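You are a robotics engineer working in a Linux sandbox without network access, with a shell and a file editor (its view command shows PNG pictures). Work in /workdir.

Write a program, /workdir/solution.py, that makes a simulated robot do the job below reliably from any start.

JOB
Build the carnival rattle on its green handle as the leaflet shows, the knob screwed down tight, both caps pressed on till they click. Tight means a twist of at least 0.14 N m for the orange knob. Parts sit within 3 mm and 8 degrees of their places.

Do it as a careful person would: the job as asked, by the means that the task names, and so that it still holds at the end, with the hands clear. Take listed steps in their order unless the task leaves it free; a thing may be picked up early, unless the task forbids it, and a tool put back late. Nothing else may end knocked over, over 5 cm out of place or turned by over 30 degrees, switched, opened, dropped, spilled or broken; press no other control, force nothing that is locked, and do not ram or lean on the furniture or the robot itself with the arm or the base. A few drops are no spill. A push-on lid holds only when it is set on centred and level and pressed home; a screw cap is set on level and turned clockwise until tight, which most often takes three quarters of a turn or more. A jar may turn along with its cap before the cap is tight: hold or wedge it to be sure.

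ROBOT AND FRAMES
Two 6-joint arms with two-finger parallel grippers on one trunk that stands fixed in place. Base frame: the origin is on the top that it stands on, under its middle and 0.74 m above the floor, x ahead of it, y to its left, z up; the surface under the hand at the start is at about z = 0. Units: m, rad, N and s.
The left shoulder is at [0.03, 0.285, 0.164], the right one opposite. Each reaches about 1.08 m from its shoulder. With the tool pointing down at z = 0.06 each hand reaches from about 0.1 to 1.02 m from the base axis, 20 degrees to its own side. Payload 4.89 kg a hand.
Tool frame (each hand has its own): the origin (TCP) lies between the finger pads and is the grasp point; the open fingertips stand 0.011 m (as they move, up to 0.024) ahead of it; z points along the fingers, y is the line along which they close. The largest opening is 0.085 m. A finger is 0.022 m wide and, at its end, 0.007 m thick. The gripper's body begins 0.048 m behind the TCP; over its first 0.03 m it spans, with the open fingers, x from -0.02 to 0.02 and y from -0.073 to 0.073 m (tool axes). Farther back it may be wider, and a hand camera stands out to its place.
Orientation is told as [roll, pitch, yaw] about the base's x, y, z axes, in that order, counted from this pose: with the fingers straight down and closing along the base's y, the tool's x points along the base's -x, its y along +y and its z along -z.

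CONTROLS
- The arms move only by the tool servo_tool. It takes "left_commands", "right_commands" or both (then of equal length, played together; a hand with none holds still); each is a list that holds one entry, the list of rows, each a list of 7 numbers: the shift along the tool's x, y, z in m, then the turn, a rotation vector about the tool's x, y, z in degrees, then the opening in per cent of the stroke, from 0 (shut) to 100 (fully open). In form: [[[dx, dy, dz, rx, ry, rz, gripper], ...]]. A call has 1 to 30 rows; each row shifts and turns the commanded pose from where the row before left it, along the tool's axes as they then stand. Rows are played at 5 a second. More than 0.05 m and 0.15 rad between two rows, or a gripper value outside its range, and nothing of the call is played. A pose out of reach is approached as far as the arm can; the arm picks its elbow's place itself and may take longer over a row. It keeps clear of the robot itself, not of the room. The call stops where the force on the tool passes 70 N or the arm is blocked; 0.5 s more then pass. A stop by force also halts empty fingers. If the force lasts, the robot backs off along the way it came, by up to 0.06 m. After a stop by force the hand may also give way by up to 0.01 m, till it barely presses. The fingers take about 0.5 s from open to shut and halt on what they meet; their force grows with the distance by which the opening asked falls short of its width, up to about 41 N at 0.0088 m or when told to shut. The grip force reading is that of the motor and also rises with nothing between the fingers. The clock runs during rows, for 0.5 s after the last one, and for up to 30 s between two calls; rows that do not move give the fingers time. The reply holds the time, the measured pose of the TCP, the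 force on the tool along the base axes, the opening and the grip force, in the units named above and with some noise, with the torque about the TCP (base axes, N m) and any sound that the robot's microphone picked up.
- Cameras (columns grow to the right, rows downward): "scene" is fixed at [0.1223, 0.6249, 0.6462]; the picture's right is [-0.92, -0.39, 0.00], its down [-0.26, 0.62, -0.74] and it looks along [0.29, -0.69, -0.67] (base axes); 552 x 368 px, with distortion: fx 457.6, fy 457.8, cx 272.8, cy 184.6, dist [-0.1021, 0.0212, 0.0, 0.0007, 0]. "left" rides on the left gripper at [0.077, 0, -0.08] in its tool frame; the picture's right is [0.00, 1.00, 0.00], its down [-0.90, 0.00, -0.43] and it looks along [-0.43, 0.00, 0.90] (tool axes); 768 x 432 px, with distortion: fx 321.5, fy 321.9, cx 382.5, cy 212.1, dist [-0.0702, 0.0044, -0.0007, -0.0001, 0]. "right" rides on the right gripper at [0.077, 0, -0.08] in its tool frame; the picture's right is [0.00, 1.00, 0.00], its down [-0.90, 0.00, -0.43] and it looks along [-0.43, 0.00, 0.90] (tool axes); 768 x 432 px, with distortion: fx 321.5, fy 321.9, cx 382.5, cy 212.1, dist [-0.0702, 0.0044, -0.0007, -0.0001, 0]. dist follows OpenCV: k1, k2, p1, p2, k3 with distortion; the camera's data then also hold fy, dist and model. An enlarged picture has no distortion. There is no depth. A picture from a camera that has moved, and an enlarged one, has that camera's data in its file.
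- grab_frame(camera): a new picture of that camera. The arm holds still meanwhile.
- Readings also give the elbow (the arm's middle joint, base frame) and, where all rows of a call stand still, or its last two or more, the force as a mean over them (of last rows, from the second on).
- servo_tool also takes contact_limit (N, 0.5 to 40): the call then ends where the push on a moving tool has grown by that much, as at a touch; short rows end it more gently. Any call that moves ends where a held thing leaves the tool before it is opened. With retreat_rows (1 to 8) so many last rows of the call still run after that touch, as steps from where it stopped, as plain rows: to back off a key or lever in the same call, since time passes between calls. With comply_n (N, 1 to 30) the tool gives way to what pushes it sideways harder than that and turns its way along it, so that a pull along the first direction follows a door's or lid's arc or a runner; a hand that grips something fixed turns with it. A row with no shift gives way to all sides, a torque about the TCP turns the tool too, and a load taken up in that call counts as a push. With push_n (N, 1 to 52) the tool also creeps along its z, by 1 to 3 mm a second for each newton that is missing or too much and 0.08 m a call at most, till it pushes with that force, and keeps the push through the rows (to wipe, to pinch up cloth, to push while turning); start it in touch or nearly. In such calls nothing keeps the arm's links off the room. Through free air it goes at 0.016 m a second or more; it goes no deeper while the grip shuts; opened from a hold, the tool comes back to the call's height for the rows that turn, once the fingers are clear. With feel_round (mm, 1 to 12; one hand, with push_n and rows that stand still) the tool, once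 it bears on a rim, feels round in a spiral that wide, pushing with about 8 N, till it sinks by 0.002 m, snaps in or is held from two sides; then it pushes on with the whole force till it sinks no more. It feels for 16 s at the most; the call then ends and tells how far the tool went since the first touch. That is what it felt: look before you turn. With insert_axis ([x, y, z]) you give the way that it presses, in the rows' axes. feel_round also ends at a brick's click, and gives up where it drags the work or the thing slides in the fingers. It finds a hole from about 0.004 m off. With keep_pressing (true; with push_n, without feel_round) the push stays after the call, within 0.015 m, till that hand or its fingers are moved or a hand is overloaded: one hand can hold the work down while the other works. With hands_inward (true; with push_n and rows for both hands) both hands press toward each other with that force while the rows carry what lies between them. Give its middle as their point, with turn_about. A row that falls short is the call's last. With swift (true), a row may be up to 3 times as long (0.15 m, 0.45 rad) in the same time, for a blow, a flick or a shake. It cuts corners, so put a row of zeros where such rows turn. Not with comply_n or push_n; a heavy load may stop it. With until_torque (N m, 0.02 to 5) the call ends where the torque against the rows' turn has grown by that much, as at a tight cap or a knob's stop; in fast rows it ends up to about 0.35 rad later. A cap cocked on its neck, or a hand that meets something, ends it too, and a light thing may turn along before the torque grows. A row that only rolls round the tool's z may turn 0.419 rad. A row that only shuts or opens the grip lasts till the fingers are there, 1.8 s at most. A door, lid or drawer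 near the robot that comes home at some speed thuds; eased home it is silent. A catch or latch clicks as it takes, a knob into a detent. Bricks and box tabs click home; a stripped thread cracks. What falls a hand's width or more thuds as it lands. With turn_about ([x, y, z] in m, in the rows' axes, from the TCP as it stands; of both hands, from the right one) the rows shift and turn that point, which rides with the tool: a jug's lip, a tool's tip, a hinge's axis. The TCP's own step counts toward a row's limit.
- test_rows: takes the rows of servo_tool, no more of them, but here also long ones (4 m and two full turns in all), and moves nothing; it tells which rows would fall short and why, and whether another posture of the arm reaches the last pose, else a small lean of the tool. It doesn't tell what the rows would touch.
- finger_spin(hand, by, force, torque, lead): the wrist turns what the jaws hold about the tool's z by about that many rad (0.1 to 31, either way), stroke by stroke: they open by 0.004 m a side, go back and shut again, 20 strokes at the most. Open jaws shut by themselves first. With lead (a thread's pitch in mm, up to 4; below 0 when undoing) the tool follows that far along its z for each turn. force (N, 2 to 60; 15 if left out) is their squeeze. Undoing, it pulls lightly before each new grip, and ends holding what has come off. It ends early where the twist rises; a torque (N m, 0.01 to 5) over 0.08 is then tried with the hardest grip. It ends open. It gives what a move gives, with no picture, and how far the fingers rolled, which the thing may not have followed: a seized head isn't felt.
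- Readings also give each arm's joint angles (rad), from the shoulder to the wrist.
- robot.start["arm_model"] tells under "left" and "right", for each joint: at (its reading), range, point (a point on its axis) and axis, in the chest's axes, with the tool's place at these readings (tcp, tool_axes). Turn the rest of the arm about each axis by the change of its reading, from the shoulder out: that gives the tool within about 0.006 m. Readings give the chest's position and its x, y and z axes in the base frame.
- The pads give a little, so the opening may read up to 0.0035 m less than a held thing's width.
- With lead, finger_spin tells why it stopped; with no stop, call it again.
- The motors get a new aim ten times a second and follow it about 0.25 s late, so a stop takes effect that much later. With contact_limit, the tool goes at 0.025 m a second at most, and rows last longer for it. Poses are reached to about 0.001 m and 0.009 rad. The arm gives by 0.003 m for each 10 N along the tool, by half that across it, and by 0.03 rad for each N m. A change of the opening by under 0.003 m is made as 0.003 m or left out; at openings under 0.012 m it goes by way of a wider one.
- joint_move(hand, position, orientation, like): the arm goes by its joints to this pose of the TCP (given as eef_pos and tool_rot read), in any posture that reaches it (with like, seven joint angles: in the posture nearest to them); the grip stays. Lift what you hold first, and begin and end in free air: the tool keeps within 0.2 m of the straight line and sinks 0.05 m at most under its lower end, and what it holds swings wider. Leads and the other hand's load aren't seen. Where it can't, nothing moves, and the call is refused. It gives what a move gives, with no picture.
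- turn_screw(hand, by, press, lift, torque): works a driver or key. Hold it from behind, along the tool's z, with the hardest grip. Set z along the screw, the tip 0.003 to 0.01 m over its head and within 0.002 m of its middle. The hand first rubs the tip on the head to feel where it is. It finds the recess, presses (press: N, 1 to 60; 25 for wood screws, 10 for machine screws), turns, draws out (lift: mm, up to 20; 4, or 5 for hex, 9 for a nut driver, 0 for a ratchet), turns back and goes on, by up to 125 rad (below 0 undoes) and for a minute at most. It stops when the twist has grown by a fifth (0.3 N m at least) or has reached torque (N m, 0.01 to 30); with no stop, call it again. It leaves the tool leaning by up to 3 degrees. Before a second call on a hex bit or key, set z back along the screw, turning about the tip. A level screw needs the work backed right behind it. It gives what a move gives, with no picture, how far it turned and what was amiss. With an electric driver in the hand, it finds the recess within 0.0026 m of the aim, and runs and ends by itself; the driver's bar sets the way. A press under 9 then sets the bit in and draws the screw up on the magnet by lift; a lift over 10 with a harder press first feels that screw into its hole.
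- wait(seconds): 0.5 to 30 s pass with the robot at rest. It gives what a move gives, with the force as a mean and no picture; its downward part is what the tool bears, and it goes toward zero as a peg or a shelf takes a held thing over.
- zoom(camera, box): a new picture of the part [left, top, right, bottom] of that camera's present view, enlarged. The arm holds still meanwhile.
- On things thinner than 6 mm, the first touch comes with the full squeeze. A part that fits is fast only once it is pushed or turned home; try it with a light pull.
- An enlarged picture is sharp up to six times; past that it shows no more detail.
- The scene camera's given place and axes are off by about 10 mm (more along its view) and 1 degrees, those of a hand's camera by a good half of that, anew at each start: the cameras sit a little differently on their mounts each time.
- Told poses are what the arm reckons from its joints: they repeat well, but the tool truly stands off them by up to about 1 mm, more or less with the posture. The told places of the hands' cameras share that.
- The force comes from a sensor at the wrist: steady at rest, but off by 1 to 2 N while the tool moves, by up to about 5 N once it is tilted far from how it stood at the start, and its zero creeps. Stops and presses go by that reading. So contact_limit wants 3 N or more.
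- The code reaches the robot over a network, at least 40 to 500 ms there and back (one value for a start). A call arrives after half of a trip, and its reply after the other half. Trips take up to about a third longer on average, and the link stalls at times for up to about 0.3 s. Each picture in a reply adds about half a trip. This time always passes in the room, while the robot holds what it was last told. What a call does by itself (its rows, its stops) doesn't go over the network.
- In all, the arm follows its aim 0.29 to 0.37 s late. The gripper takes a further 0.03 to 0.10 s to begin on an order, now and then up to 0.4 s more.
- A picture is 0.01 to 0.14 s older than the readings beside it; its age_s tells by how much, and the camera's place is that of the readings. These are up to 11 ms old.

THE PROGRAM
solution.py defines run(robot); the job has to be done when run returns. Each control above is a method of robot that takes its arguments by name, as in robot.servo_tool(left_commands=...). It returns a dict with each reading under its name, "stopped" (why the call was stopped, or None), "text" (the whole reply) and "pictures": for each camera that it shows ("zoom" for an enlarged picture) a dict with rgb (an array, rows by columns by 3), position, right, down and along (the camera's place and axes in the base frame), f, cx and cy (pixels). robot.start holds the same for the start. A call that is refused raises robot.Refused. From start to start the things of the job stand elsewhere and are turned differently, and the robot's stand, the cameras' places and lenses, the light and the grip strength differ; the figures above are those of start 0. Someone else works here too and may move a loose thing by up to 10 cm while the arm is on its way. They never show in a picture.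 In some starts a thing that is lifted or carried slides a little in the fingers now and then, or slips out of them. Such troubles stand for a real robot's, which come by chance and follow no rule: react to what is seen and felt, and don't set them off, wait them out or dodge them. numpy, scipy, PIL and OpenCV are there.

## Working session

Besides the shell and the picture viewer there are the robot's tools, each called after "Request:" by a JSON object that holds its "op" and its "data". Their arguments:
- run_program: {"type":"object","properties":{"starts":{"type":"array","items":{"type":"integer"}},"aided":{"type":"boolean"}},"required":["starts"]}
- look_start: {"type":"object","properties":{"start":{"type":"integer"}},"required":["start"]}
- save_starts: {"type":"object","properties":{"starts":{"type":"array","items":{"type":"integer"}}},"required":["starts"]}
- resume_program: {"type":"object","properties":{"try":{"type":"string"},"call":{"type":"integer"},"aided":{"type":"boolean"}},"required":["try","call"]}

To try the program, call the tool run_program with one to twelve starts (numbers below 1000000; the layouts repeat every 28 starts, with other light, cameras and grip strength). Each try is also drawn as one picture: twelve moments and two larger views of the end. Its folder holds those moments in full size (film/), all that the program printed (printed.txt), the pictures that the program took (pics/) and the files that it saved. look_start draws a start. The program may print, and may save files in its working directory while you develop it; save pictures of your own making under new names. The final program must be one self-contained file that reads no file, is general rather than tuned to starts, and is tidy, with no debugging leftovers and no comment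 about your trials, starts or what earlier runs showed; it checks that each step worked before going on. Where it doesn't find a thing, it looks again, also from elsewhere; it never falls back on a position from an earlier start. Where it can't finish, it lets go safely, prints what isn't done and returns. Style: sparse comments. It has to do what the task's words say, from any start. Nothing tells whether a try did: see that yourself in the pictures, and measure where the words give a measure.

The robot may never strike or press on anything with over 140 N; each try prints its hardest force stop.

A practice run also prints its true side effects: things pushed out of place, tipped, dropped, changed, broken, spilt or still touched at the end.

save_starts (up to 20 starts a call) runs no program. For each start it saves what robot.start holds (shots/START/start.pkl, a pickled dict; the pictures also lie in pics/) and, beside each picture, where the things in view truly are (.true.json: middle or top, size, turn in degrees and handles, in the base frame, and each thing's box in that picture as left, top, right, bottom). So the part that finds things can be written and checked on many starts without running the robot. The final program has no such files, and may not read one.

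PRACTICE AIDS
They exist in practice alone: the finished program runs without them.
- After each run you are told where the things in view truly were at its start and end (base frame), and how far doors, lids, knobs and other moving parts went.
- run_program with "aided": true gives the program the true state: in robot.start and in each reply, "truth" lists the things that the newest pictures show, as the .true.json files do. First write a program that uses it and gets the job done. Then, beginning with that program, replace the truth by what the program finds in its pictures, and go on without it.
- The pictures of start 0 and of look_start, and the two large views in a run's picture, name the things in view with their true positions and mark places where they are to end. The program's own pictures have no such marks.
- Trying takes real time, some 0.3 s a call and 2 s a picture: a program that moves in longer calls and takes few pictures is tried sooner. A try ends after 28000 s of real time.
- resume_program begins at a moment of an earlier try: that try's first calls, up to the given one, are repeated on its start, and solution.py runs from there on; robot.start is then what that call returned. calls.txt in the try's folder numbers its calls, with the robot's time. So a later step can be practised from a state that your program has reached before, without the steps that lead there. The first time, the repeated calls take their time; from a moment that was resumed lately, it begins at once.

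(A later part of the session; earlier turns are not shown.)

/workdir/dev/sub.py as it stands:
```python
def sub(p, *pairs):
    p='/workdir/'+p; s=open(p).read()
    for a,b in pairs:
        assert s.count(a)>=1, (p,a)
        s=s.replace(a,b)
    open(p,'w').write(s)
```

```bash
cd /workdir; cat src/e_bench.py
```

```text
# ---------------------------------------------------------------- what stands where

# Where the camera goes to look for parts, and the corners of the area that is searched, in the rig frame.
LOOKOUTS = [(0.05, 0.06, 0.40), (0.20, 0.11, 0.38), (-0.12, 0.11, 0.38), (0.06, -0.03, 0.36), (0.06, 0.15, 0.40)]
AREA = np.array([(-0.42, -0.2), (0.48, 0.24)])


def blobs(view, like, z, least, most):
    """Patches of a picture by their area on the level z, largest first: (middle, heading of the long side)."""
    count, labels, stats, _ = cv2.connectedComponentsWithStats((like > 0.5).astype(np.uint8))
    pixel = ((view.T[2, 3] - z) / view.f) ** 2
    found = []
    for k in 1 + np.argsort(-stats[1:, 4]):
        if least < stats[k, 4] * pixel < most:
            P = view.onto(np.argwhere(labels == k)[:, ::-1], z)
            long = np.linalg.eigh(np.cov(P[:, :2].T))[1][:, 1]
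            found.append((P.mean(0), np.arctan2(long[1], long[0])))
    return found


def dark_on_wood(view, rig):
    """Whether a picture has the post's dark top and the board's brown where this pose of the rig puts them."""
    board = [(x, y, BOARD_TOP) for x in np.linspace(-0.2, 0.3, 11) for y in np.linspace(-0.05, 0.1, 4)]
    uv = view.project(apply(rig, board + [(0.118, 0, 0.096)]))
    colours, seen = sample(view.smooth, uv[:, None])[:, 0], view.inside(uv)
    if not seen[-1] or seen.mean() < 0.6:
        return False
    red, _, blue = np.median(colours[seen], 0)
    return red > 1.25 * blue and colours[-1, 0] < 0.75 * red


class Bench:
    """Finds the rig and the parts with the hand cameras and keeps track of them."""

    def __init__(self, robot):
        self.robot = robot
        self.left, self.right = Arm(robot, 'left'), Arm(robot, 'right')
        self.arm = self.rig = None
        self.spindle, self.post = Thing(HANDLE), Thing(POST)
        self.parts = kit()
        self.blue, self.cog, self.block, self.tongue, self.checked, self.washer, self.knob, *self.caps = self.parts
        self.chance = np.random.default_rng(0)

    def things(self, *but):
        known = [t for t in [self.spindle, self.post] + self.parts if t.T is not None and t not in but]
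        return [(HOLDERS, self.rig), (STAND, self.rig)] + [(t.shape, t.T) for t in known]

    def beyond(self, P):
        """How far the points lie outside the board's outline."""
        Q = apply(inv(self.rig), P)[..., :2]
        return np.maximum(Q - BOARD.hi[:2], BOARD.lo[:2] - Q).max(-1)

    def floor(self, P):
        return self.rig[2, 3] + BOARD_TOP * (self.beyond(P) < 2 * MM)

    def hand(self, T=None):
        arm = self.arm
        T = arm.T if T is None else T
        return [(hand_shape(round(arm.width / MM)), T)] + ([(arm.part.shape, T @ arm.held)] if arm.part else [])

    def room(self, P, things):
        """The least distance of the points from the things, counted up to 8 mm; negative if too low or too far out."""
        Q = apply(inv(self.rig), P)
        reach = max([BOARD.hi[1] + 0.015] + [apply(inv(self.rig) @ p.T, p.shape.corners)[:, 1].max() + 3 * MM
                                             for p in self.parts if p.T is not None])
        leaflet = (Q[:, 2] < 0.28) & (Q[:, 1] > reach + 0.5 * Q[:, 2])
        if leaflet.any() or Q[:, 2].min() < MM or BOARD.distance(Q).min() < MM:
            return -1.0
        return gap_to(things, P[Q[:, 2] < 0.18])

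    def picture(self, points=None, *but):
        view = self.arm.view(points)
        view.screens = self.hand() + (self.things(*but) if self.rig is not None else [])
        return view

    def sight(self, T, points, screens):
        """The share of the points that the camera would see with the tool at T."""
        camera = T @ self.arm.mount
        Q = apply(inv(camera), points)
        seen = np.all(np.abs(Q[:, :2]) < Q[:, 2:] * [1.1, 0.62], 1)
        for shape, S in screens:
            seen &= ~shape.blocks(apply(inv(S), points), apply(inv(S), camera[:3, 3]))
        return seen.mean()

    def other(self, arm):
        return self.left if arm is self.right else self.right

    def use(self, arm):
        if arm is not self.arm:
            self.other(arm).travel(self.other(arm).rest)
            self.arm = arm

    def nearer(self, point, slack=0.04):
        return self.left if point[1] > (-slack if self.arm is self.left else slack) else self.right

    def looking_down(self, eye):
        R = tool_rotation(0, Y * 22 * DEG)
        return pose(eye - R @ self.arm.mount[:3, 3], R)

    def look_down_from(self, eye):
        self.arm.grip = 100.0
        self.arm.attempt(*self.arm.route(self.arm.aim, self.looking_down(eye)))

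    def find_rig(self):
        for eye in ((0.28, -0.03, 0.44), (0.25, -0.15, 0.44), (0.25, 0.12, 0.44), (0.42, 0, 0.48)):
            self.look_down_from(np.array(eye))
            view = self.picture()
            found = []
            for at, _ in blobs(view, view.tint('green'), 0.09, 5e-5, 3e-3)[:8]:
                guesses = [pose(at * [1, 1, 0], yaw=a * DEG) for a in range(0, 360, 4)]
                guesses = [T for T in guesses if not view.hidden(apply(T, RIG.corners)).any()]
                found += [refine([view], RIG, T, [0.01, 0.01, 0.01, 0.01, 0.01, 0.05], (4, 3, 3))
                          for _, T in search(view, RIG, guesses, 0.025)[:3]]
            T, share = max((f for f in found if dark_on_wood(view, f[0])), key=lambda f: f[1], default=(None, 0))
            if share > 0.6:
                self.rig = self.spindle.T = self.post.T = pose(T[:3, 3] * [1, 1, 0], yaw=yaw_of(T))
                return
        raise Trouble('the stand with the handle was not found')

    def calibrate(self):
        """Finds how the camera sits on this hand, and the rig's place, from pictures of the rig."""
        arm, s = self.arm, self.arm.side
        middle = np.array([0.06, 0, 0.06])
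        stations = [((0.03, 0, 0.15), 0, (0, 0)), ((0, 0, 0.15), 90 * s, (0, 0)),
                    ((0.04, 0.03 * s, 0.2), 0, (-20 * s, 10)), ((0.04, 0, 0.15), -45 * s, (0, 25)),
                    ((0, 0, 0.15), -90 * s, (0, 0))]
        shots = []
        arm.open(STROKE)
        for lift in (0, 0.03):
            for at, heading, lean in stations:
                R = tool_rotation(heading * DEG, np.r_[lean, 0] * DEG)
                arm.attempt(*arm.route(arm.aim, pose(apply(self.rig, middle) + at + UP * lift, R)))
                view = arm.view(apply(self.rig, corners(middle, (0.095, 0.035, 0.05))))
                view.screens = self.hand() + [(HANDLE, self.rig)]
                guesses = [nudged(self.rig, np.r_[0, 0, dz, 0, 0, a * DEG]) for dz in (-0.01, 0, 0.01) for a in (-1.5, 0, 1.5)]
                fits = [refine([view], RIG, T, [0.02] * 3 + [0.04] * 3, (10, 8, 5, 4, 3, 3))
                        for _, T in search(view, RIG, guesses, 0.03)[:3]]
                T, share = max(fits, key=lambda f: f[1], default=(None, 0))
                if share > 0.75:
                    shots.append((arm.T, inv(view.T) @ T @ pose(middle)))
            if len(shots) < 5:
                continue

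            def mount(x):
                return arm.mount @ pose(x[:3], rotv(x[3:6]))

            def rig(x):
                return pose(self.rig[:3, 3] * [1, 1, 0] + x[6:9], yaw=yaw_of(self.rig) + x[9])

            def misfit(x):
                apart = [offset(T @ mount(x) @ seen, rig(x) @ pose(middle)) * [1, 1, 1, 0.1, 0.1, 0.1] for T, seen in shots]
                return np.r_[np.ravel(apart), 0.4 * (x[8] - 0.3 * MM), 0.02 * x[:3], 0.01 * x[3:6]] / MM

            fit = least_squares(misfit, np.zeros(10), x_scale=MM, loss='soft_l1', f_scale=0.3)
            if np.median(np.abs(fit.fun)) < 0.4:
                arm.mount = mount(fit.x)
                self.rig = self.spindle.T = self.post.T = rig(fit.x)
                return
        raise Trouble(f'the {arm.name} camera could not be calibrated')

    def surroundings(self, part, T, radius):
        size = part.shape.corners if part.long else corners(0, part.radius)
        return np.vstack([corners(P, radius * np.array([1, 1, 0])) for P in apply(T, size)])

    def plausible(self, part, T):
        P = apply(T, part.shape.points[::3])
        return (P[:, 2] - self.floor(P) * (self.beyond(P) < -3 * MM)).min() > -4 * MM and \
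            gap_to(self.things(part)[1:], P) > -2.9 * MM

    def glance(self, part, guesses, radius):
        """Looks for the part near the guesses, at their height, from where the camera is."""
        view = self.picture(self.surroundings(part, guesses[0], radius), part)
        sigma = [4 * MM, 4 * MM, 0.6 * MM, 0.3 * DEG, 0.3 * DEG, 1e-4 if part.turns > 12 else 6 * DEG]
        part.T, best = None, 0.6
        for _, T in search(view, part.shape, guesses, radius)[:6]:
            T, share = refine([view], part.shape, T, sigma, (12, 8, 5, 3, 3))
            if share > best and view.hidden(apply(T, part.shape.points)).mean() < 0.8 and self.plausible(part, T):
                part.T, best = T, share
            if best > 0.9:
                break
        return part.T is not None

    def two_views(self, part, T, radius):
        """Enlarged pictures of a place from two sides from which little hides it."""
        self.use(self.nearer(T[:3, 3], 0.15))
        things, points = self.things(part), apply(T, part.shape.points[::5])
        worth = {}
        for k, r in product(range(8), (0.07, 0.12)):
            eye = np.r_[T[:2, 3] + circle(2 * r, n=8)[k], 0.33]
            S = self.looking_down(eye)
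            if self.room(apply(S, hand_points(85, True)), []) > 0 and eye[0] > 0.17:
                worth[tuple(eye)] = self.sight(S, points, things + [(hand_shape(85), S)])
        pairs = [(a, b) for a, b in combinations(worth, 2) if 0.12 < np.linalg.norm(np.subtract(a, b)) < 0.2]
        views = []
        for eye in max(pairs, key=lambda pair: sum(map(worth.get, pair)) + 0.1 * self.chance.random(), default=()):
            self.look_down_from(np.array(eye))
            views.append(self.picture(self.surroundings(part, T, radius), part))
        return views

    def study(self, part, level, leaning, radius):
        """Fits the part to two pictures, from groups of guesses; the leaning ones serve if no level one fits well."""
        views = self.two_views(part, level[0][0], radius)
        eyes = [view.T[:3, 3] for view in views]
        part.T, best = None, 0.6
        for k, guesses in enumerate(level + leaning if views else []):
            if k >= len(level) and best > 0.8:
                break
            hits = [sum((search(view, part.shape, [G], radius) for view in views), []) for G in guesses]
            for (_, A), (_, B) in sorted((h for h in hits if len(h) == 2), key=lambda h: -h[0][0] - h[1][0])[:4]:
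                T = pose(meeting(eyes, [A[:3, 3], B[:3, 3]]), A[:3, :3])
                T, share = refine(views, part.shape, T, [3 * MM] * 3 + [6 * DEG] * 3, (14, 10, 7, 5, 3, 3))
                if share > best and self.plausible(part, T):
                    part.T, best = T, share
        return part.T is not None

    def rests(self, part, at, heading):
        """Groups of poses in which the part may lie at a place: the level ones, upright first, and leaning ones."""
        ways = [pose()] + part.sides
        if part.long:
            headings = [heading + np.add.outer([0, 180], [0, -2, 2, -4, 4]).ravel() * DEG] * len(ways)
            slants = [rotv(UP * (heading + a * DEG)) @ rotv(Y * pitch * DEG)
                      for a in np.add.outer([0, 180], range(-9, 10, 3)).ravel() for pitch in (-36, -26, -17, -8, 8, 17, 26, 36)]
            leaning = [[pose(at, R) @ way for R in slants] for way in ways[:2]]
        else:
            headings = [np.arange(0, 360 / (part.turns if abs(way[2, 2]) > 0.9 else 1), 7.5) * DEG for way in ways]
            leaning = [[pose(at, rotv(np.r_[lean, 0]) @ rotv(UP * a)) @ way for a in turns[::2] for lean in circle(48 * DEG, n=6)]
                       for way, turns in zip(ways, headings)]
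        return [[pose(at, yaw=a) @ way for a in turns] for way, turns in zip(ways, headings)], leaning

    def landing(self, part, eye, through):
        """Where on a ray the part would lie, and whether on some thing rather than on the board or the table."""
        ray = eye + np.outer(np.arange(0.17, -0.002, -MM) - eye[2], (through - eye) / (through - eye)[2])
        free = np.all([shape.distance(apply(inv(T), ray)) > 0 for shape, T in self.things()], 0)
        met = np.argmin(free & (ray[:, 2] > self.floor(ray)))
        return ray[max(0, met + round(1.3 * part.shape.lo[2] / MM))], not free[met]

    def patches(self, view, part):
        """Places in a wide picture that have the part's colour, each with its heading."""
        like = view.tint(part.colour)
        area = np.prod((part.shape.hi - part.shape.lo)[:2])
        if part is self.checked:
            like = cv2.morphologyEx(like, cv2.MORPH_CLOSE, np.ones((9, 9)))
        found = []
        for at, heading in blobs(view, like, 0.02, 0.15 * area, 5 * area):
            at, on_thing = self.landing(part, view.T[:3, 3], at)
            local = apply(inv(self.rig), at)[:2]
            if np.all((local > AREA[0]) & (local < AREA[1])) and (part.fell is not None or not on_thing):
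                found.append((on_thing, len(found), at, heading))
        return [hint[2:] for hint in sorted(found)[:3]]

    def outlines(self, view, part):
        """Places in a wide picture that show the outline of the part lying flat, each with its heading."""
        way, reach = part.sides[0] if part is self.tongue else pose(), 0.07 if part.long else 0.035
        tiles = apply(self.rig, [(x, y, 0) for x, y in product(*[np.arange(a + reach, b, 1.8 * reach) for a, b in AREA.T])])
        tiles[:, 2] = self.floor(tiles)
        plates = [p.T for p in (self.blue, self.checked) if p.T is not None]
        tiles = np.vstack([tiles] + [apply(T, [(x, 0, 0.003) for x in (-0.05, 0, 0.05)]) for T in plates])
        guesses = [pose(P - UP * part.bottom(way), yaw=a * DEG) @ way
                   for P in tiles for a in range(0, 180, 3 if part.long else 180)]
        view.screens, found = [], []
        for _, T in search(view, part.shape, guesses, reach):
            if all(np.linalg.norm(T[:3, 3] - at) > reach / 2 for at, _ in found) and self.plausible(part, T):
                found.append((T[:3, 3], yaw_of(T)))
            if len(found) == 3:
                break
        return found

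    def spot(self, view, part):
        """Looks for the part from where a wide picture was taken; returns the places that need a closer look."""
        if part.home is not None:
            home = self.rig @ part.home
            if self.sight(self.arm.T, apply(home, part.shape.points), self.hand()) < 0.7 and part.fell is None:
                return []
            if self.glance(part, [home], 6 * MM):
                return []
        hints = self.patches(view, part) if part.colour else []
        if part.home is not None and not hints:
            hints = self.outlines(view, part)
        if part.fell is not None:
            under = self.landing(part, part.fell[:3, 3] + UP, part.fell[:3, 3])[0], yaw_of(part.fell)
            return hints[:1] + [under] + hints[1:]
        for at, heading in hints:
            if not -6 * MM < self.beyond(at) < part.radius:
                upright = self.rests(part, np.r_[at[:2], self.floor(at) - part.shape.lo[2]], heading)[0][0]
                if self.glance(part, upright, 0.012 + part.radius / 10):
                    return []
        return hints

    def scan(self):
        """Looks from one place after another till every part is found."""
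        for eye in LOOKOUTS:
            missing = sorted((p for p in self.parts if p.T is None), key=lambda p: -p.radius)
            if not missing:
                return
            eye = apply(self.rig, eye) + self.chance.uniform(-0.015, 0.015, 3)
            self.use(self.nearer(eye, 0.15))
            self.look_down_from(eye)
            wide = self.picture()
            for part, hints in [(p, self.spot(wide, p)) for p in missing]:
                any(self.study(part, *self.rests(part, *hint), 0.018 + part.radius / 10) for hint in hints)
```

```bash
cd /workdir; cat src/f_job.py; cat dev/debug.py; cat dev/build.py
```

```text
# ---------------------------------------------------------------- handling

APPROACH = 0.07
STAND_OFF = 0.026
MOST_LEAN = 58 * DEG
TILTS = np.array([0, 6, -6, 10, -10, 14, -14, 21, -21, 32, -32, 45, -45, 55, -55]) * DEG
SLIDES = np.array([0, 2.5, -2.5, 5, -5, 8, -8]) * MM


@dataclass
class Plan:
    """A grasp (the tool's pose in the part's frame), how the part is to stand at the end, and where."""
    cost: float
    grasp: np.ndarray
    width: float
    bite: float = 1.0
    opening: float = 0.0
    stance: np.ndarray = None
    goal: np.ndarray = None


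class Hands(Bench):
    """Plans grasps that touch nothing else, picks parts up and puts them aside."""

    def way_out(self, T):
        out = backed(T, APPROACH)
        return [T, backed(T, 0.02), backed(T, 0.045), out, shifted(out, UP * 0.035), shifted(out, UP * 0.07)]

    def way_room(self, T, opening, things):
        """The room of the hand at T and on its way out from there."""
        gap = 8 * MM
        for coarse, S in product((True, False), self.way_out(T)):
            if gap > 0:
                gap = min(gap, self.room(apply(S, hand_points(round(opening / MM), coarse)), things))
        return gap

    def clearing(self, T, width, things, most):
        """How far over T the hand has room to let go, and that room; None if it is more than most."""
        for lift in np.arange(0.3 * MM, most, MM):
            gap = self.way_room(shifted(T, UP * lift), width + 8 * MM, things)
            if gap > MM:
                return lift, gap
        return None

    def awkward(self, T):
        """A cost for wrist turns far from the middle of the range, and for leaning."""
        turn = abs(self.arm.heading(T) + self.arm.side * np.pi / 4)
        return 0.1 * turn ** 2 + (turn > 140 * DEG) + max(0, angle(T[:3, 2], -UP) - 0.3)

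    def stance(self, part, grasp, tumble):
        """The part upright or, to right it by a tumble, nearly upright or on its side; with a cost."""
        S = FLIP if part.flips and grasp[2, 2] > 0 else pose()
        lean = swing((S @ grasp)[:3, 2], -UP)
        size = np.linalg.norm(lean)
        if size < (38 if tumble else 23) * DEG:
            return S, 0.0
        for tilt, cost in ((min(size - 38 * DEG, 24 * DEG), 0), (90 * DEG, 2)):
            if tumble and not part.long and abs(size - tilt) < MOST_LEAN:
                S = pose(R=rotv(lean * tilt / size)) @ S
                return shifted(S, UP * (part.shape.lo[2] - part.bottom(S))), cost + tilt
        return None, np.inf

    def grasps(self, part, stance):
        """All ways to lay the pads on the part's faces with the fingertips clear of what it lies on."""
        bottom = part.bottom(part.T)
        for grip, tilt in product(part.grips, TILTS):
            F = part.T @ grip.frame
            turn = tilt + np.round(np.arctan2(-F[2, 0], -F[2, 2]) / (np.pi / 2)) * np.pi / 2
            T = F @ pose(R=rotv(Y * turn))
            S, base = stance(inv(part.T) @ T)
            if S is None or abs(F[2, 1]) > 0.6 or T[2, 2] > -np.cos(MOST_LEAN):
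                continue
            base += grip.cost + 2 * abs(tilt) + self.awkward(T)
            face, full = grip.face @ rotv(Y * turn), max(grip.depth, 5 * MM * abs(np.sin(turn)))
            for slide in SLIDES:
                ends = apply(T, corners((slide, 0, full), (0.011, grip.width / 2 + 0.008, 0)))
                backs = [max(0, (floor + 1.6 * MM - ends[:, 2]).max() / -T[2, 2]) for floor in (self.floor(ends), bottom)]
                for back in backs[:1 + (backs[1] > backs[0] + MM)]:
                    bite = full - back - face[np.abs(face[:, 0] - slide) < 9.5 * MM, 2].min(initial=1)
                    if bite > min(3.5 * MM, 0.4 * np.ptp(grip.face[:, 2])):
                        grasp = inv(part.T) @ T @ pose((slide, 0, full - back - tip(grip.width)))
                        cost = base + 50 * abs(slide) + max(0, 1 - bite / (6.5 * MM)) * 2
                        yield Plan(cost, grasp, grip.width, bite, stance=S)

    def picks(self, part, things, stance, most=24):
        """The best ways to take hold of the part where it lies."""
        points, plans = part.shape.points[::4], []
        for plan in sorted(self.grasps(part, stance), key=lambda p: p.cost):
            if len(plans) >= most and plan.cost > min(p.cost for p in plans):
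                break
            T, load = part.T @ plan.grasp, apply(inv(plan.grasp), points)
            gap, spare = max((self.way_room(T, plan.width + 2 * spare, things) + spare, spare) for spare in (5 * MM, 2.5 * MM))
            gap -= spare
            if (gap > 0.8 * MM and hand_shape(round(plan.width / MM) + 3).distance(load).min() > 0
                    and all(gap_to(things, apply(S, load)) > -1.4 * MM for S in self.way_out(T)[1:])):
                seen = self.sight(backed(T, STAND_OFF), apply(T, load[::2]), things)
                plan.cost += (13 * MM - gap - spare) / (8 * MM) + (gap < 2 * MM) + 1 - seen
                plan.opening = plan.width + 2 * spare
                plans.append(plan)
        return sorted(plans, key=lambda p: p.cost)[:most]

    def plan(self, part, places, tumble=False, drop=8 * MM):
        """The best way to bring the part to one of the places (upright poses), or None."""
        def stance(grasp):
            return self.stance(part, grasp, tumble)

        things, held = self.things(part), self.arm.part is part
        first = self.arm if held else self.nearer(part.T[:3, 3])
        for arm in [first] if held else [first, self.other(first)]:
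            self.use(arm)
            picks = ([Plan(0, inv(arm.held), arm.width, stance=stance(inv(arm.held))[0])] if held
                     else self.picks(part, things, stance))
            pairs = [replace(p, cost=p.cost + self.awkward(place @ p.stance @ p.grasp), goal=place @ p.stance)
                     for p in picks for place in places if p.stance is not None]
            plans = []
            for plan in sorted(pairs, key=lambda p: p.cost):
                clear = len(plans) < 30 and self.clearing(plan.goal @ plan.grasp, plan.width, things, drop)
                if clear:
                    plans.append(replace(plan, cost=plan.cost + 150 * clear[0] + 1 - clear[1] / (8 * MM)))
            for plan in sorted(plans, key=lambda p: p.cost):
                put, way = plan.goal @ plan.grasp, [arm.aim]
                if not held:
                    out = backed(part.T @ plan.grasp, APPROACH)
                    way = arm.route(arm.aim, out) + [part.T @ plan.grasp, out]
                if arm.reaches(way + arm.route(way[-1], shifted(put, UP * APPROACH)) + [put]):
                    return plan
        return None

    def grasp(self, part, plan):
        """Closes the fingers on the part, after a last look at it."""
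        arm = self.arm
        arm.grip = 100 * plan.opening / STROKE
        arm.travel(backed(part.T @ plan.grasp, APPROACH), gently=True)
        arm.exit = arm.aim[:3, 3]
        arm.move(backed(part.T @ plan.grasp, STAND_OFF), step=5 * MM, contact_limit=6)
        if self.sight(arm.T, apply(part.T, part.shape.points), self.hand() + self.things(part)) > 0.3:
            known = part.T
            if not self.glance(part, [known], 5 * MM):
                part.T = known
                raise Trouble(f'the {part.name} is no longer where it was')
        T = part.T @ plan.grasp
        arm.settle(backed(T, STAND_OFF), np.zeros((1, 3)), 0.6 * MM)
        if not arm.attempt(T, step=3 * MM, contact_limit=6) and (arm.T - T)[2, 3] > 1.5 * MM:
            raise Trouble(f'the fingers met something beside the {part.name}')
        if plan.bite < 3 * MM:
            arm.lower(T[2, 3] - 4 * MM, 4, MM)
            arm.move(shifted(arm.T, UP * (tip(plan.width) - tip(plan.opening) + 0.6 * MM)))
        arm.open(0)
        if not max(plan.width - 4 * MM, 1.2 * MM) < arm.width < plan.width + 2.5 * MM:
            arm.open(plan.opening)
            raise Trouble(f'the fingers did not get the {part.name}')

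    def bring(self, part, places, **options):
        """Picks the part up, unless it is held, so that it can go to one of the places; returns the plan or None."""
        plan = self.plan(part, places, **options)
        if plan and self.arm.part is None:
            arm = self.arm
            self.grasp(part, plan)
            arm.part, arm.held, part.T = part, inv(arm.T) @ part.T, None
            arm.withdraw()
        return plan

    def measure_hold(self):
        """Sees how the part sits in the fingers."""
        arm, part = self.arm, self.arm.part
        shape = part.shape
        view = arm.view(apply(arm.T @ arm.held, corners((shape.lo + shape.hi) / 2, (shape.hi - shape.lo) / 2 + 7 * MM)))
        view.screens = self.hand()[:1]
        sigma = [2 * MM, MM, 2 * MM, DEG, 3 * DEG, 1e-4 if part.turns > 12 else 2 * DEG]
        best, best_score = None, 0.5
        for pitch, radius in [(0, 1.5 * MM)] + [(a, 8 * MM) for a in (0, 4, -4, 9, -9, 15, -15, 22, -22, 30, -30)]:
            for _, T in search(view, shape, [arm.T @ nudged(arm.held, np.r_[0, 0, 0, Y * pitch * DEG])], radius):
                start = inv(arm.T) @ T
                x, share = align([view], shape, lambda x, k: arm.T @ nudged(start, x), sigma, (14, 10, 6, 4, 3, 3))
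                score = share - min(0.25, 0.02 * abs(offset(nudged(start, x), arm.held)[4]) / DEG)
                if score > best_score:
                    best, best_score = nudged(start, x), score
            if best_score > 0.8:
                break
        if best is None:
            raise Trouble(f'the {part.name} is not seen in the fingers')
        arm.held = best

    def release(self):
        arm = self.arm
        arm.part.T, arm.part = arm.T @ arm.held, None
        arm.exit = backed(arm.aim, APPROACH)[:3, 3]
        arm.withdraw()

    def to_come(self, parts):
        return [(p.shape, self.rig @ p.seat) for p in parts]

    def free_places(self, part):
        """Upright poses of the part on the board with room all round."""
        if part.long:
            return [self.rig @ part.home @ turned(UP, a) for a in (0, 180)]
        grid = np.array([(x, y, BOARD_TOP) for x in np.arange(-0.2, 0.31, 0.01) for y in np.arange(-0.02, 0.131, 0.01)])
        P = apply(self.rig, grid)
        gap = np.minimum(0.045, -self.beyond(P) - part.radius)
        for shape, T in self.things(part) + self.to_come(self.parts):
            for z, wide in ((0.01, 0), (0.006, 0), (0.044, 0.02), (0.09, 0.035)):
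                d = shape.distance(apply(inv(T), P + UP * z))
                gap = np.minimum(gap, d - part.radius - wide * (apply(T, shape.corners)[:, 2].max() > 0.05))
        worth = gap - 0.03 * np.linalg.norm(P - (self.arm.T if part.T is None else part.T)[:3, 3], axis=1)
        best = np.argmax(worth)
        second = np.argmax(worth - (np.linalg.norm(P - P[best], axis=1) < 0.08))
        return [pose(P[k] - UP * part.shape.lo[2], yaw=a * DEG) for k in (best, second) for a in range(0, 360, 30)
                if k == best or gap[k] > min(0.03, 0.8 * gap[best])]

    def set_aside(self, part):
        """Moves a part to a free place, upright or a step nearer to upright; tells whether there was a way."""
        plan = self.bring(part, self.free_places(part), tumble=True)
        if plan is None:
            return False
        arm = self.arm
        arm.travel(arm.raised(plan.goal @ plan.grasp))
        with suppress(Trouble):
            self.measure_hold()
        T = plan.goal @ inv(arm.held)
        lift, _ = self.clearing(T, arm.width, self.things(), 0.015) or (0, 0)
        arm.travel(shifted(T, UP * (lift + 0.008)), gently=True)
        arm.lower(T[2, 3] + lift, 5)
        self.release()
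        part.fell = None
        if part.tilt(part.T) > 5 * DEG or part.T[2, 3] > plan.goal[2, 3] + 2.5 * MM:
            part.fell, part.T = part.T, None
        return True


# ---------------------------------------------------------------- building

TWIST = 0.25


class Job(Hands):
    def guides(self, part):
        """What the part goes onto, each with the x (rig frame) at which the two meet."""
        if part is self.tongue:
            return [(self.block, 0.114), (self.spindle, 0)]
        if part is self.block or part in self.caps:
            return [(self.blue, 0.12)]
        return [(self.spindle, 0)] + {self.blue: [(self.post, 0.118)], self.checked: [(self.blue, 0.12)]}.get(part, [])

    def seat(self, part):
        guides, xs = zip(*self.guides(part))
        frames = [g.T @ inv(g.seat) for g in guides]
        marks = [apply(F, (x, 0, g.seat[2, 3] + g.shape.hi[2] - 8 * MM)) for F, x, g in zip(frames, xs, guides)]
        along = (marks[1] - marks[0]) / (xs[1] - xs[0]) if len(marks) > 1 else frames[0][:3, 0]
        return pose((*marks[0][:2], self.rig[2, 3]), yaw=np.arctan2(along[1], along[0])) @ shifted(part.seat, -X * xs[0])

    def in_place(self, part):
        if part.T is None:
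            return False
        seat = self.seat(part)
        if part.turns >= 12:
            seat = pose(seat[:3, 3], yaw=yaw_of(part.T))
        for A in part.alike:
            miss = apply(part.T @ A, part.shape.corners * 0.8) - apply(seat, part.shape.corners * 0.8)
            if np.abs(miss[:, :2]).max() < 2.8 * MM and -3 * MM < miss[:, 2].min() < miss[:, 2].max() < part.proud + 1.2 * MM:
                part.T = part.T @ A
                return True
        return False

    def sight_guide(self, part, guide):
        """With the tool turned as it will be, looks past the held part at what that goes onto."""
        arm = self.arm
        shape = PIN_TIPS if guide is self.blue and self.block.placed else guide.shape
        points = apply(guide.T, shape.points)
        points = points[points[:, 2] > points[:, 2].max() - 0.012][::3]
        T = arm.raised(self.seat(part) @ inv(arm.held))
        options = [shifted(T, T[:3, :3] @ (x, y, 0) * [1, 1, 0])
                   for x in (0, 0.03, -0.03, -0.06) for y in (0, 0.02, -0.02, 0.035, -0.035)]
        around = np.vstack([points + d * 2 * MM for d in (X, -X, Y, -Y)])
        arm.travel(max(options, key=lambda G: self.sight(G, around, self.hand(G)) - 2 * np.linalg.norm((G - T)[:3, 3])
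                       + 0.05 * self.chance.random()))
        low = points * [1, 1, 0] + UP * 0.1
        view = self.picture(np.vstack([corners(P, 0.02) for P in np.vstack([points, low])[::5]]), guide)
        sigma = [MM, MM, 0.4 * MM, 0.2 * DEG, 0.2 * DEG, 0.2 * DEG if shape is PIN_TIPS else DEG]
        starts = [guide.T] + [T for _, T in search(view, shape, [guide.T], 3 * MM)]
        T, share = max((refine([view], shape, T, sigma) for T in starts), key=lambda f: f[1])
        if share < 0.45:
            raise Trouble(f'the place for the {part.name} is not seen as it should be')
        guide.T = T

    def threaded(self, part):
        """How far over its seat the part may be let go without leaving its guide."""
        return min(8 * MM, part.entry - part.bottom(part.seat) - 2.2 * MM)

    def fetch(self, part):
        """Gets the part into the fingers in a way in which it can be fitted."""
        for _ in range(4):
            self.locate(part)
            seat = self.seat(part)
            plan = self.bring(part, [seat @ turned(UP, 360 * k / part.turns) for k in range(part.turns)],
                              drop=self.threaded(part))
            if plan:
                self.arm.held = self.arm.held @ inv(plan.goal) @ seat
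                return
            if not self.set_aside(part) and not self.make_room(part):
                break
        raise Trouble(f'there is no way to take the {part.name}')

    def make_room(self, part):
        """Sets a close neighbour aside."""
        near = [p for p in self.parts if p is not part and p.T is not None and not (p.placed or p.long or self.arm.part)
                and part.shape.distance(apply(inv(part.T), p.T[:3, 3])) < 0.05]
        return any(self.set_aside(p) for p in near)

    def set_on(self, part):
        """Lines the held part up with its guides, lowers it home and lets go."""
        arm = self.arm
        for guide, _ in self.guides(part):
            self.sight_guide(part, guide)
        self.measure_hold()
        T = self.seat(part) @ inv(arm.held)
        clear = self.clearing(T, arm.width, self.things(), self.threaded(part))
        if not clear:
            raise Trouble(f'the {part.name} has slid too far in the fingers')
        over = shifted(T, UP * (part.entry + 5 * MM - part.bottom(part.seat)))
        arm.move(shifted(over, UP * 0.015), over)
        ends = np.outer([-0.7, 0.7], X * part.shape.hi[0])
        arm.settle(over, apply(arm.held, ends), 0.25 * MM if part is self.tongue else 0.4 * MM)
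        arm.exit, arm.sounds = arm.aim[:3, 3], ''
        arm.lower(T[2, 3] + clear[0], 8)
        if arm.T[2, 3] > T[2, 3] + clear[0] + part.proud and 'snap' not in arm.sounds:
            raise Trouble(f'the {part.name} did not go on')
        part.clicked = 'snap' in arm.sounds
        self.release()

    def confirm(self, part):
        for _ in range(2):
            seat = self.seat(part)
            guesses = [seat @ turned(UP, a) for a in ((0, 10, 20) if part is self.knob else (0,))]
            if self.study(part, [guesses], [], 5 * MM) and self.in_place(part):
                return
        part.fell = seat
        raise Trouble(f'the {part.name} is not seen in its place')

    def tighten(self, knob):
        plans = [Plan(0, grip.frame @ pose(UP * (grip.depth - tip(grip.width))), grip.width, opening=grip.width + 0.01)
                 for grip in knob.grips]
        knob.T = pose(knob.T[:3, 3], yaw=yaw_of(knob.T))
        self.grasp(knob, min(plans, key=lambda p: self.awkward(knob.T @ p.grasp)))
        arm = self.arm
        arm.press(6, keep=True)
        for _ in range(3):
            stopped = arm.spin(31, TWIST)
            if stopped:
                break
        arm.withdraw()
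        if 'torque' not in (stopped or ''):
            raise Trouble('the knob did not come tight')

    def press_home(self, cap):
        arm = self.arm
        T = pose(cap.T[:3, 3] + UP * (cap.shape.hi[2] + tip(0)), tool_rotation(-arm.side * np.pi / 2))
        arm.grip, arm.sounds = 0.0, ''
        arm.travel(shifted(T, UP * 0.008))
        arm.lower(T[2, 3] - 2 * MM, 5, MM)
        for force in (20, 35, 50):
            if 'snap' not in arm.sounds:
                arm.press(force)
        cap.clicked = 'snap' in arm.sounds
        arm.withdraw()
        if not cap.clicked:
            raise Trouble(f'the {cap.name} did not click')

    def fit(self, part):
        self.locate(part)
        if not part.placed and not self.in_place(part):
            self.fetch(part)
            self.set_on(part)
            self.confirm(part)
        part.placed = True
        if part is self.knob:
            self.tighten(part)
        elif part in self.caps and not part.clicked:
            self.press_home(part)
        part.done = True

    def locate(self, part):
        if self.arm.part not in (None, part):
            self.set_aside(self.arm.part)
        if self.arm.part is None and part.T is None:
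            self.scan()
        if self.arm.part is not part and (part.T is None or self.arm.part):
            raise Trouble(f'the {part.name} was not found')

    def clear_site(self, part):
        """Sets a part aside if the growing rattle would shut it in."""
        self.locate(part)
        earlier = self.parts[:self.parts.index(part)]
        things = self.things(part, *earlier) + self.to_come(earlier)
        picks = [] if self.arm.part else self.picks(part, things, lambda G: self.stance(part, G, False), 1)
        if not picks or picks[0].cost > 1.6:
            self.set_aside(part)

    def persist(self, step, *on, times=8):
        for _ in range(times):
            try:
                self.arm.withdraw()
                return step(*on)
            except (Trouble, self.robot.Refused) as why:
                print('Trying again:', why)
                for part in self.parts:
                    if not part.placed and self.arm.part is None:
                        part.T = None
        raise Trouble('too many tries')

    def build(self):
        self.use(self.right)
        self.find_rig()
        self.calibrate()
        self.use(self.left)
        self.calibrate()
        self.assemble()

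    def assemble(self):
        for part in self.parts:
            if not part.long and not self.blue.placed:
                with suppress(Trouble):
                    self.persist(self.clear_site, part, times=3)
        for part in self.parts:
            if not part.done:
                self.persist(self.fit, part)

    def finish(self):
        arm = self.arm
        if arm.part and not self.set_aside(arm.part):
            arm.lower(0, 5)
            self.release()
        arm.travel(arm.rest)


def run(robot):
    job = Job(robot)
    try:
        job.build()
    except (Trouble, robot.Refused) as why:
        print(f'Giving up ({why}). Not fitted:', ', '.join(p.name for p in job.parts if not p.done))
    with suppress(Trouble):
        job.persist(job.finish, times=3)


# ---- development only
import pickle, os, time, traceback
np.set_printoptions(suppress=True, linewidth=200, precision=2)
_LOG = open('log.txt', 'w')
_STATE = dict(n=0, t=0.0, pic=0, job=None)
def _log(*a):
    print(f'[{_STATE["n"]} {_STATE["t"]:.0f}s]', *a, file=_LOG); _LOG.flush()
_print = print
def print(*a, **k):
    if k: return _print(*a, **k)
    _log('PRINT', *a); _print(f'[{_STATE["n"]}]', *a)
class _Spy:
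    def __init__(s, robot): s._r = robot; s.start = robot.start; s.Refused = robot.Refused
    def __getattr__(s, name):
        f = getattr(s._r, name)
        def call(**k):
            _STATE['n'] += 1
            r = f(**k)
            _STATE['t'] = r.get('time_s', _STATE['t'])
            if name == 'test_rows':
                if 'every row' not in r['text']: _log('test_rows', r['text'][:160].replace('\n', ' '))
            elif name not in ('zoom', 'grab_frame'):
                h = k.get('hand') or ('left' if 'left_commands' in k else 'right' if 'right_commands' in k else _STATE['job'].arm.name)
                extra = [l for l in r['text'].split('\n') if not l.startswith(('left', 'right', 'time_s', 'chest'))]
                opts = {a: b for a, b in k.items() if 'commands' not in a}
                _log(' ', name[:5], h[0], len(k.get(h + '_commands', [[]])[0]), opts or '', 'p', np.array(r[h + '_eef_pos']) * 1e3, 'r', np.degrees(r[h + '_tool_rot']).round(1),
                     'F', np.array(r[h + '_wrist_force']), 'M', np.array(r[h + '_wrist_torque']), 'w', r[h + '_grip_width'], r['stopped'] or '', ' | '.join(extra)[:400])
            return r
        return call
_views = []
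_align = align
def align(views, shape, place, sigma, reaches=(10, 6, 4, 3), x=None):
    x, share = _align(views, shape, place, sigma, reaches, x)
    for v in views:
        v.fits = getattr(v, 'fits', {})
        if share >= v.fits.get(id(shape), (0, 0, -1))[2]: v.fits[id(shape)] = (shape, place(x, 0), share)
    return x, share
def _flush():
    while _views:
        n, tag, v = _views.pop(0)
        im = np.clip(v.rgb * 1.25, 0, 255).astype(np.uint8); txt = f'{n} {tag}'
        for shape, T, share in getattr(v, 'fits', {}).values():
            txt += f' {share:.2f}'
            i, uv, _, rim = seen_edges(v, shape, T)
            for (a, b), r in zip(uv, rim): cv2.circle(im, (int(a * 16), int(b * 16)), 14, (0, 255, 0) if r else (0, 255, 255), -1, cv2.LINE_AA, 4)
            J = _STATE['job']
            _log('   fit', n, tag, round(share, 2), len(i), (apply(inv(J.rig), T[:3, 3]) * 1e3, np.degrees(logr(inv(J.rig) @ T))) if J.rig is not None else '')
        cv2.putText(im, txt, (5, 18), 0, 0.6, (255, 255, 0), 2)
        cv2.imwrite(f'v{n:04d}.jpg', im[..., ::-1], [1, 85])
        _VIEWS[n] = dict(tag=tag, T=v.T, f=v.f, c=v.c, tool=v.tool, w=v.w, state=v.state)
_VIEWS = {}
def _snapshot(J):
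    return dict(rig=J.rig, spindle=J.spindle.T, post=J.post.T, arm=J.arm and J.arm.name,
                parts=[{k: v for k, v in p.__dict__.items() if k in ('T', 'fell', 'placed', 'clicked', 'done')} for p in J.parts],
                arms=[dict(aim=a.aim, exit=a.exit, grip=a.grip, mount=a.mount, held=a.held, part=a.part and J.parts.index(a.part),
                           lens=dict({k: v for k, v in a.lens.items() if k != 'rgb'}, shape=a.lens['rgb'].shape)) for a in (J.left, J.right)])
_view = Arm.view
def _spy_view(self, points=None):
    if not (_STACK and _STACK[-1].startswith('study')): _flush()
    v = _view(self, points)
    v.tool, v.w, v.state = self.T, self.width, _snapshot(_STATE['job'])
    _views.append((_STATE['n'], '/'.join(_STACK[-2:]), v))
    return v
Arm.view = _spy_view
_STACK, _SNAPS = [], {}
def _trace(cls, name):
    f = getattr(cls, name)
    def g(self, *a, **k):
        _flush()
        tag = name + ''.join(':' + x.name for x in a if hasattr(x, 'name'))
        _STACK.append(tag); _log('>' * len(_STACK), tag); _SNAPS[_STATE['n']] = _snapshot(self)
        try:
            r = f(self, *a, **k)
            _flush()
            if name == 'plan' and r:
                ends = [(round(self.arm.heading(T @ r.grasp) / DEG), round(angle((T @ r.grasp)[:3, 2], -UP) / DEG)) for T in (a[0].T, r.goal) if T is not None]
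                _log('plan', self.arm.name, 'cost', round(r.cost, 2), 'heading/lean', ends, 'tilt', round(a[0].tilt(r.goal) / DEG), 'bite', round(r.bite / MM, 1), 'open', round((r.opening - r.width) / MM))
            if name in ('study', 'glance'): _log(name, a[0].name, (apply(inv(self.rig), a[0].T[:3, 3]) * 1e3, np.degrees(logr(inv(self.rig) @ a[0].T)).round(1), round(a[0].tilt(a[0].T) / DEG)) if r else None)
            if name == 'measure_hold': _log('held', self.arm.held[:3, 3] * 1e3, 'axis', np.degrees(self.arm.held[:2, 2]))
            if name == 'calibrate': _log('mount', self.arm.mount[:3, 3] * 1e3, 'rig', self.rig[:3, 3] * 1e3, yaw_of(self.rig) / DEG)
            return r
        except Trouble as e:
            if not hasattr(e, 'seen'): e.seen = 1; _log('TROUBLE', e)
            raise
        finally: _STACK.pop()
    setattr(cls, name, g)
for _n in ('find_rig calibrate scan glance study plan grasp measure_hold release set_aside sight_guide set_on confirm fit clear_site '
           'tighten press_home hand_over finish').split():
    if hasattr(Job, _n): _trace(Job, _n)
_init = Job.__init__
def _spy_init(self, robot):
    _STATE['job'] = self
    S = globals().get('RESUME')
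    if S:
        robot.start = dict(robot.start, pictures={n: dict(a['lens'], rgb=np.zeros(a['lens']['shape'])) for n, a in zip(('left', 'right'), S['arms'])})
    _init(self, robot)
    if S:
        _STATE['n'] = S['n']; self.build = self.assemble
        self.rig, self.spindle.T, self.post.T, self.arm = S['rig'], S['spindle'], S['post'], S['arm'] and getattr(self, S['arm'])
        for p, d in zip(self.parts, S['parts']): p.__dict__.update(d)
        for a, d in zip((self.left, self.right), S['arms']):
            a.__dict__.update({k: v for k, v in d.items() if k != 'lens'}); a.part = None if d['part'] is None else self.parts[d['part']]
Job.__init__ = _spy_init
_run = run
def run(robot):
    t = time.process_time()
    try:
        globals().get('experiment', _run)(_Spy(robot))
    except Exception:
        print(traceback.format_exc()[-900:])
    _flush(); _SNAPS[_STATE['n']] = _snapshot(_STATE['job'])
    pickle.dump(dict(views=_VIEWS, snaps=_SNAPS), open('debug.pkl', 'wb'))
    print('end', round(_STATE['t']), 's, cpu', round(time.process_time() - t))
import sys,glob,pickle,base64,argparse
a=argparse.ArgumentParser();a.add_argument('--final',action='store_true');a.add_argument('--resume',nargs=2);a.add_argument('--exp');a=a.parse_args()
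s=''.join(open(f).read() for f in sorted(glob.glob('/workdir/src/*.py')))
if not a.final:
    s+=open('/workdir/dev/debug.py').read()
    if a.resume:
        S=pickle.load(open(f'/workdir/runs/{a.resume[0]}/debug.pkl','rb'))['snaps'][int(a.resume[1])];S['n']=int(a.resume[1])
        s+=f'import base64\nRESUME = pickle.loads(base64.b64decode({base64.b64encode(pickle.dumps(S))!r}))\n'
    if a.exp: s+=open(a.exp).read()
open('/workdir/solution.py','w').write(s);compile(s,'solution.py','exec');print(len(s.split('\n')),'lines')
```

```bash
cd /workdir; cat dev/sub.py; python3 - <<'E'
import sys; sys.path.insert(0,'dev')
from sub import sub
sub('src/f_job.py',("if share < 0.45:","if share < 0.35:"))
E
python3 dev/build.py; cat dev/l.sh; cat dev/lib.py; cat dev/v.py; ls runs | tail -8
```

```text
def sub(p, *pairs):
    p='/workdir/'+p; s=open(p).read()
    for a,b in pairs:
        assert s.count(a)>=1, (p,a)
        s=s.replace(a,b)
    open(p,'w').write(s)
1607 lines
#!/bin/bash
# run lo hi
awk -v lo=$2 -v hi=$3 '{n=substr($1,2)+0; if(n>=lo && n<=hi) print}' /workdir/runs/$1/log.txt | sed -e 's/array//g; s/  */ /g; s/\[ /[/g; s/contact_limit/cl/; s/; the commanded pose is now the measured one//g' | cut -c1-${4:-190}
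import pickle,glob,sys,os,json,time
for _f in sorted(glob.glob('/workdir/src/*.py')): exec(compile(open(_f).read(),_f,'exec'))
np.set_printoptions(suppress=True,linewidth=200,precision=2)
def overlay(view,items,scale=1):
    im=np.clip(view.rgb*1.3,0,255).astype(np.uint8)
    if scale!=1: im=cv2.resize(im,None,fx=scale,fy=scale,interpolation=cv2.INTER_CUBIC)
    for shape,T in items:
        i,uv,n,rim=seen_edges(view,shape,T)
        for (u,v),r in zip((uv+.5)*scale-.5,rim): cv2.circle(im,(int(u*16),int(v*16)),14,(0,255,0) if r else (0,255,255),-1,cv2.LINE_AA,4)
    return im
def save(ims,cols=2,out='/tmp/m.png'):
    ims=list(ims)
    H=max(i.shape[0] for i in ims);W=max(i.shape[1] for i in ims)
    ims=[np.pad(i,((0,H-i.shape[0]),(0,W-i.shape[1]),(0,0))) for i in ims]
    while len(ims)%cols: ims.append(ims[0]*0)
    cv2.imwrite(out,np.vstack([np.hstack(ims[i:i+cols]) for i in range(0,len(ims),cols)])[...,::-1])
class FakeRobot:
    class Refused(Exception): pass
    def __init__(s,n=0): s.start=pickle.load(open(f'/workdir/shots/{n}/start.pkl','rb'))
def load_run(run):
    D=pickle.load(open(f'/workdir/runs/{run}/debug.pkl','rb'))
    files=sorted(glob.glob(f'/workdir/runs/{run}/pics/*.png'),key=lambda f:int(os.path.basename(f).split('_')[0]))
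    files=[f for f in files if not os.path.basename(f).startswith('000')]
    D['files']=dict(zip(sorted(D['views']),files[-len(D['views']):])) if len(files)>=len(D['views']) else None
    return D
def job_at(S):
    J=Job(FakeRobot(0));J.rig,J.spindle.T,J.post.T,J.arm=S['rig'],S.get('spindle',S.get('handle')),S.get('post',S['rig']),S['arm'] and getattr(J,S['arm'])
    for p,d in zip(J.parts,S['parts']): p.__dict__.update(d)
    for a,d in zip((J.left,J.right),S['arms']):
        a.__dict__.update({k:v for k,v in d.items() if k!='lens'});a.part=None if d['part'] is None else J.parts[d['part']]
        a.lens=dict(d['lens'],rgb=np.zeros(d['lens']['shape']))
    J.__dict__.update(S.get('extra',{}))
    return J
def view_at(D,n):
    d=D['views'][n];J=job_at(d['state']);J.arm.T,J.arm.width=d['tool'],d['w']
    rgb=cv2.imread(D['files'][n])[...,::-1].copy()
    if 'zoom' not in D['files'][n]:
        lens=J.arm.lens;K=np.array([[lens['f'],0,lens['cx']],[0,lens['fy'],lens['cy']],[0,0,1]],float)
        wide=np.round(np.array(rgb.shape[1::-1])*1.15).astype(int);flat=np.array([[lens['f'],0,wide[0]/2],[0,lens['f'],wide[1]/2],[0,0,1]])
        rgb=cv2.remap(rgb,*cv2.initUndistortRectifyMap(K,np.array(lens['dist'],float),None,flat,tuple(wide),cv2.CV_32FC1),cv2.INTER_LINEAR)
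    return J,View(dict(rgb=rgb,f=d['f'],cx=d['c'][0],cy=d['c'][1]),d['T'])
import sys,glob
sys.path.insert(0,'/workdir/dev');from mont import mont
run=sys.argv[1];lo,hi=int(sys.argv[2]),int(sys.argv[3]);c=int(sys.argv[4]) if len(sys.argv)>4 else 3
f=[x for x in sorted(glob.glob(f'/workdir/runs/{run}/v*.jpg')) if lo<=int(x[-8:-4])<=hi]
mont(f,cols=c,scale=min(1,2/c),label=False)
018_start1
018_start2
018_start3
018_start4
018_start6
019_start0
019_start2
019_start4
```

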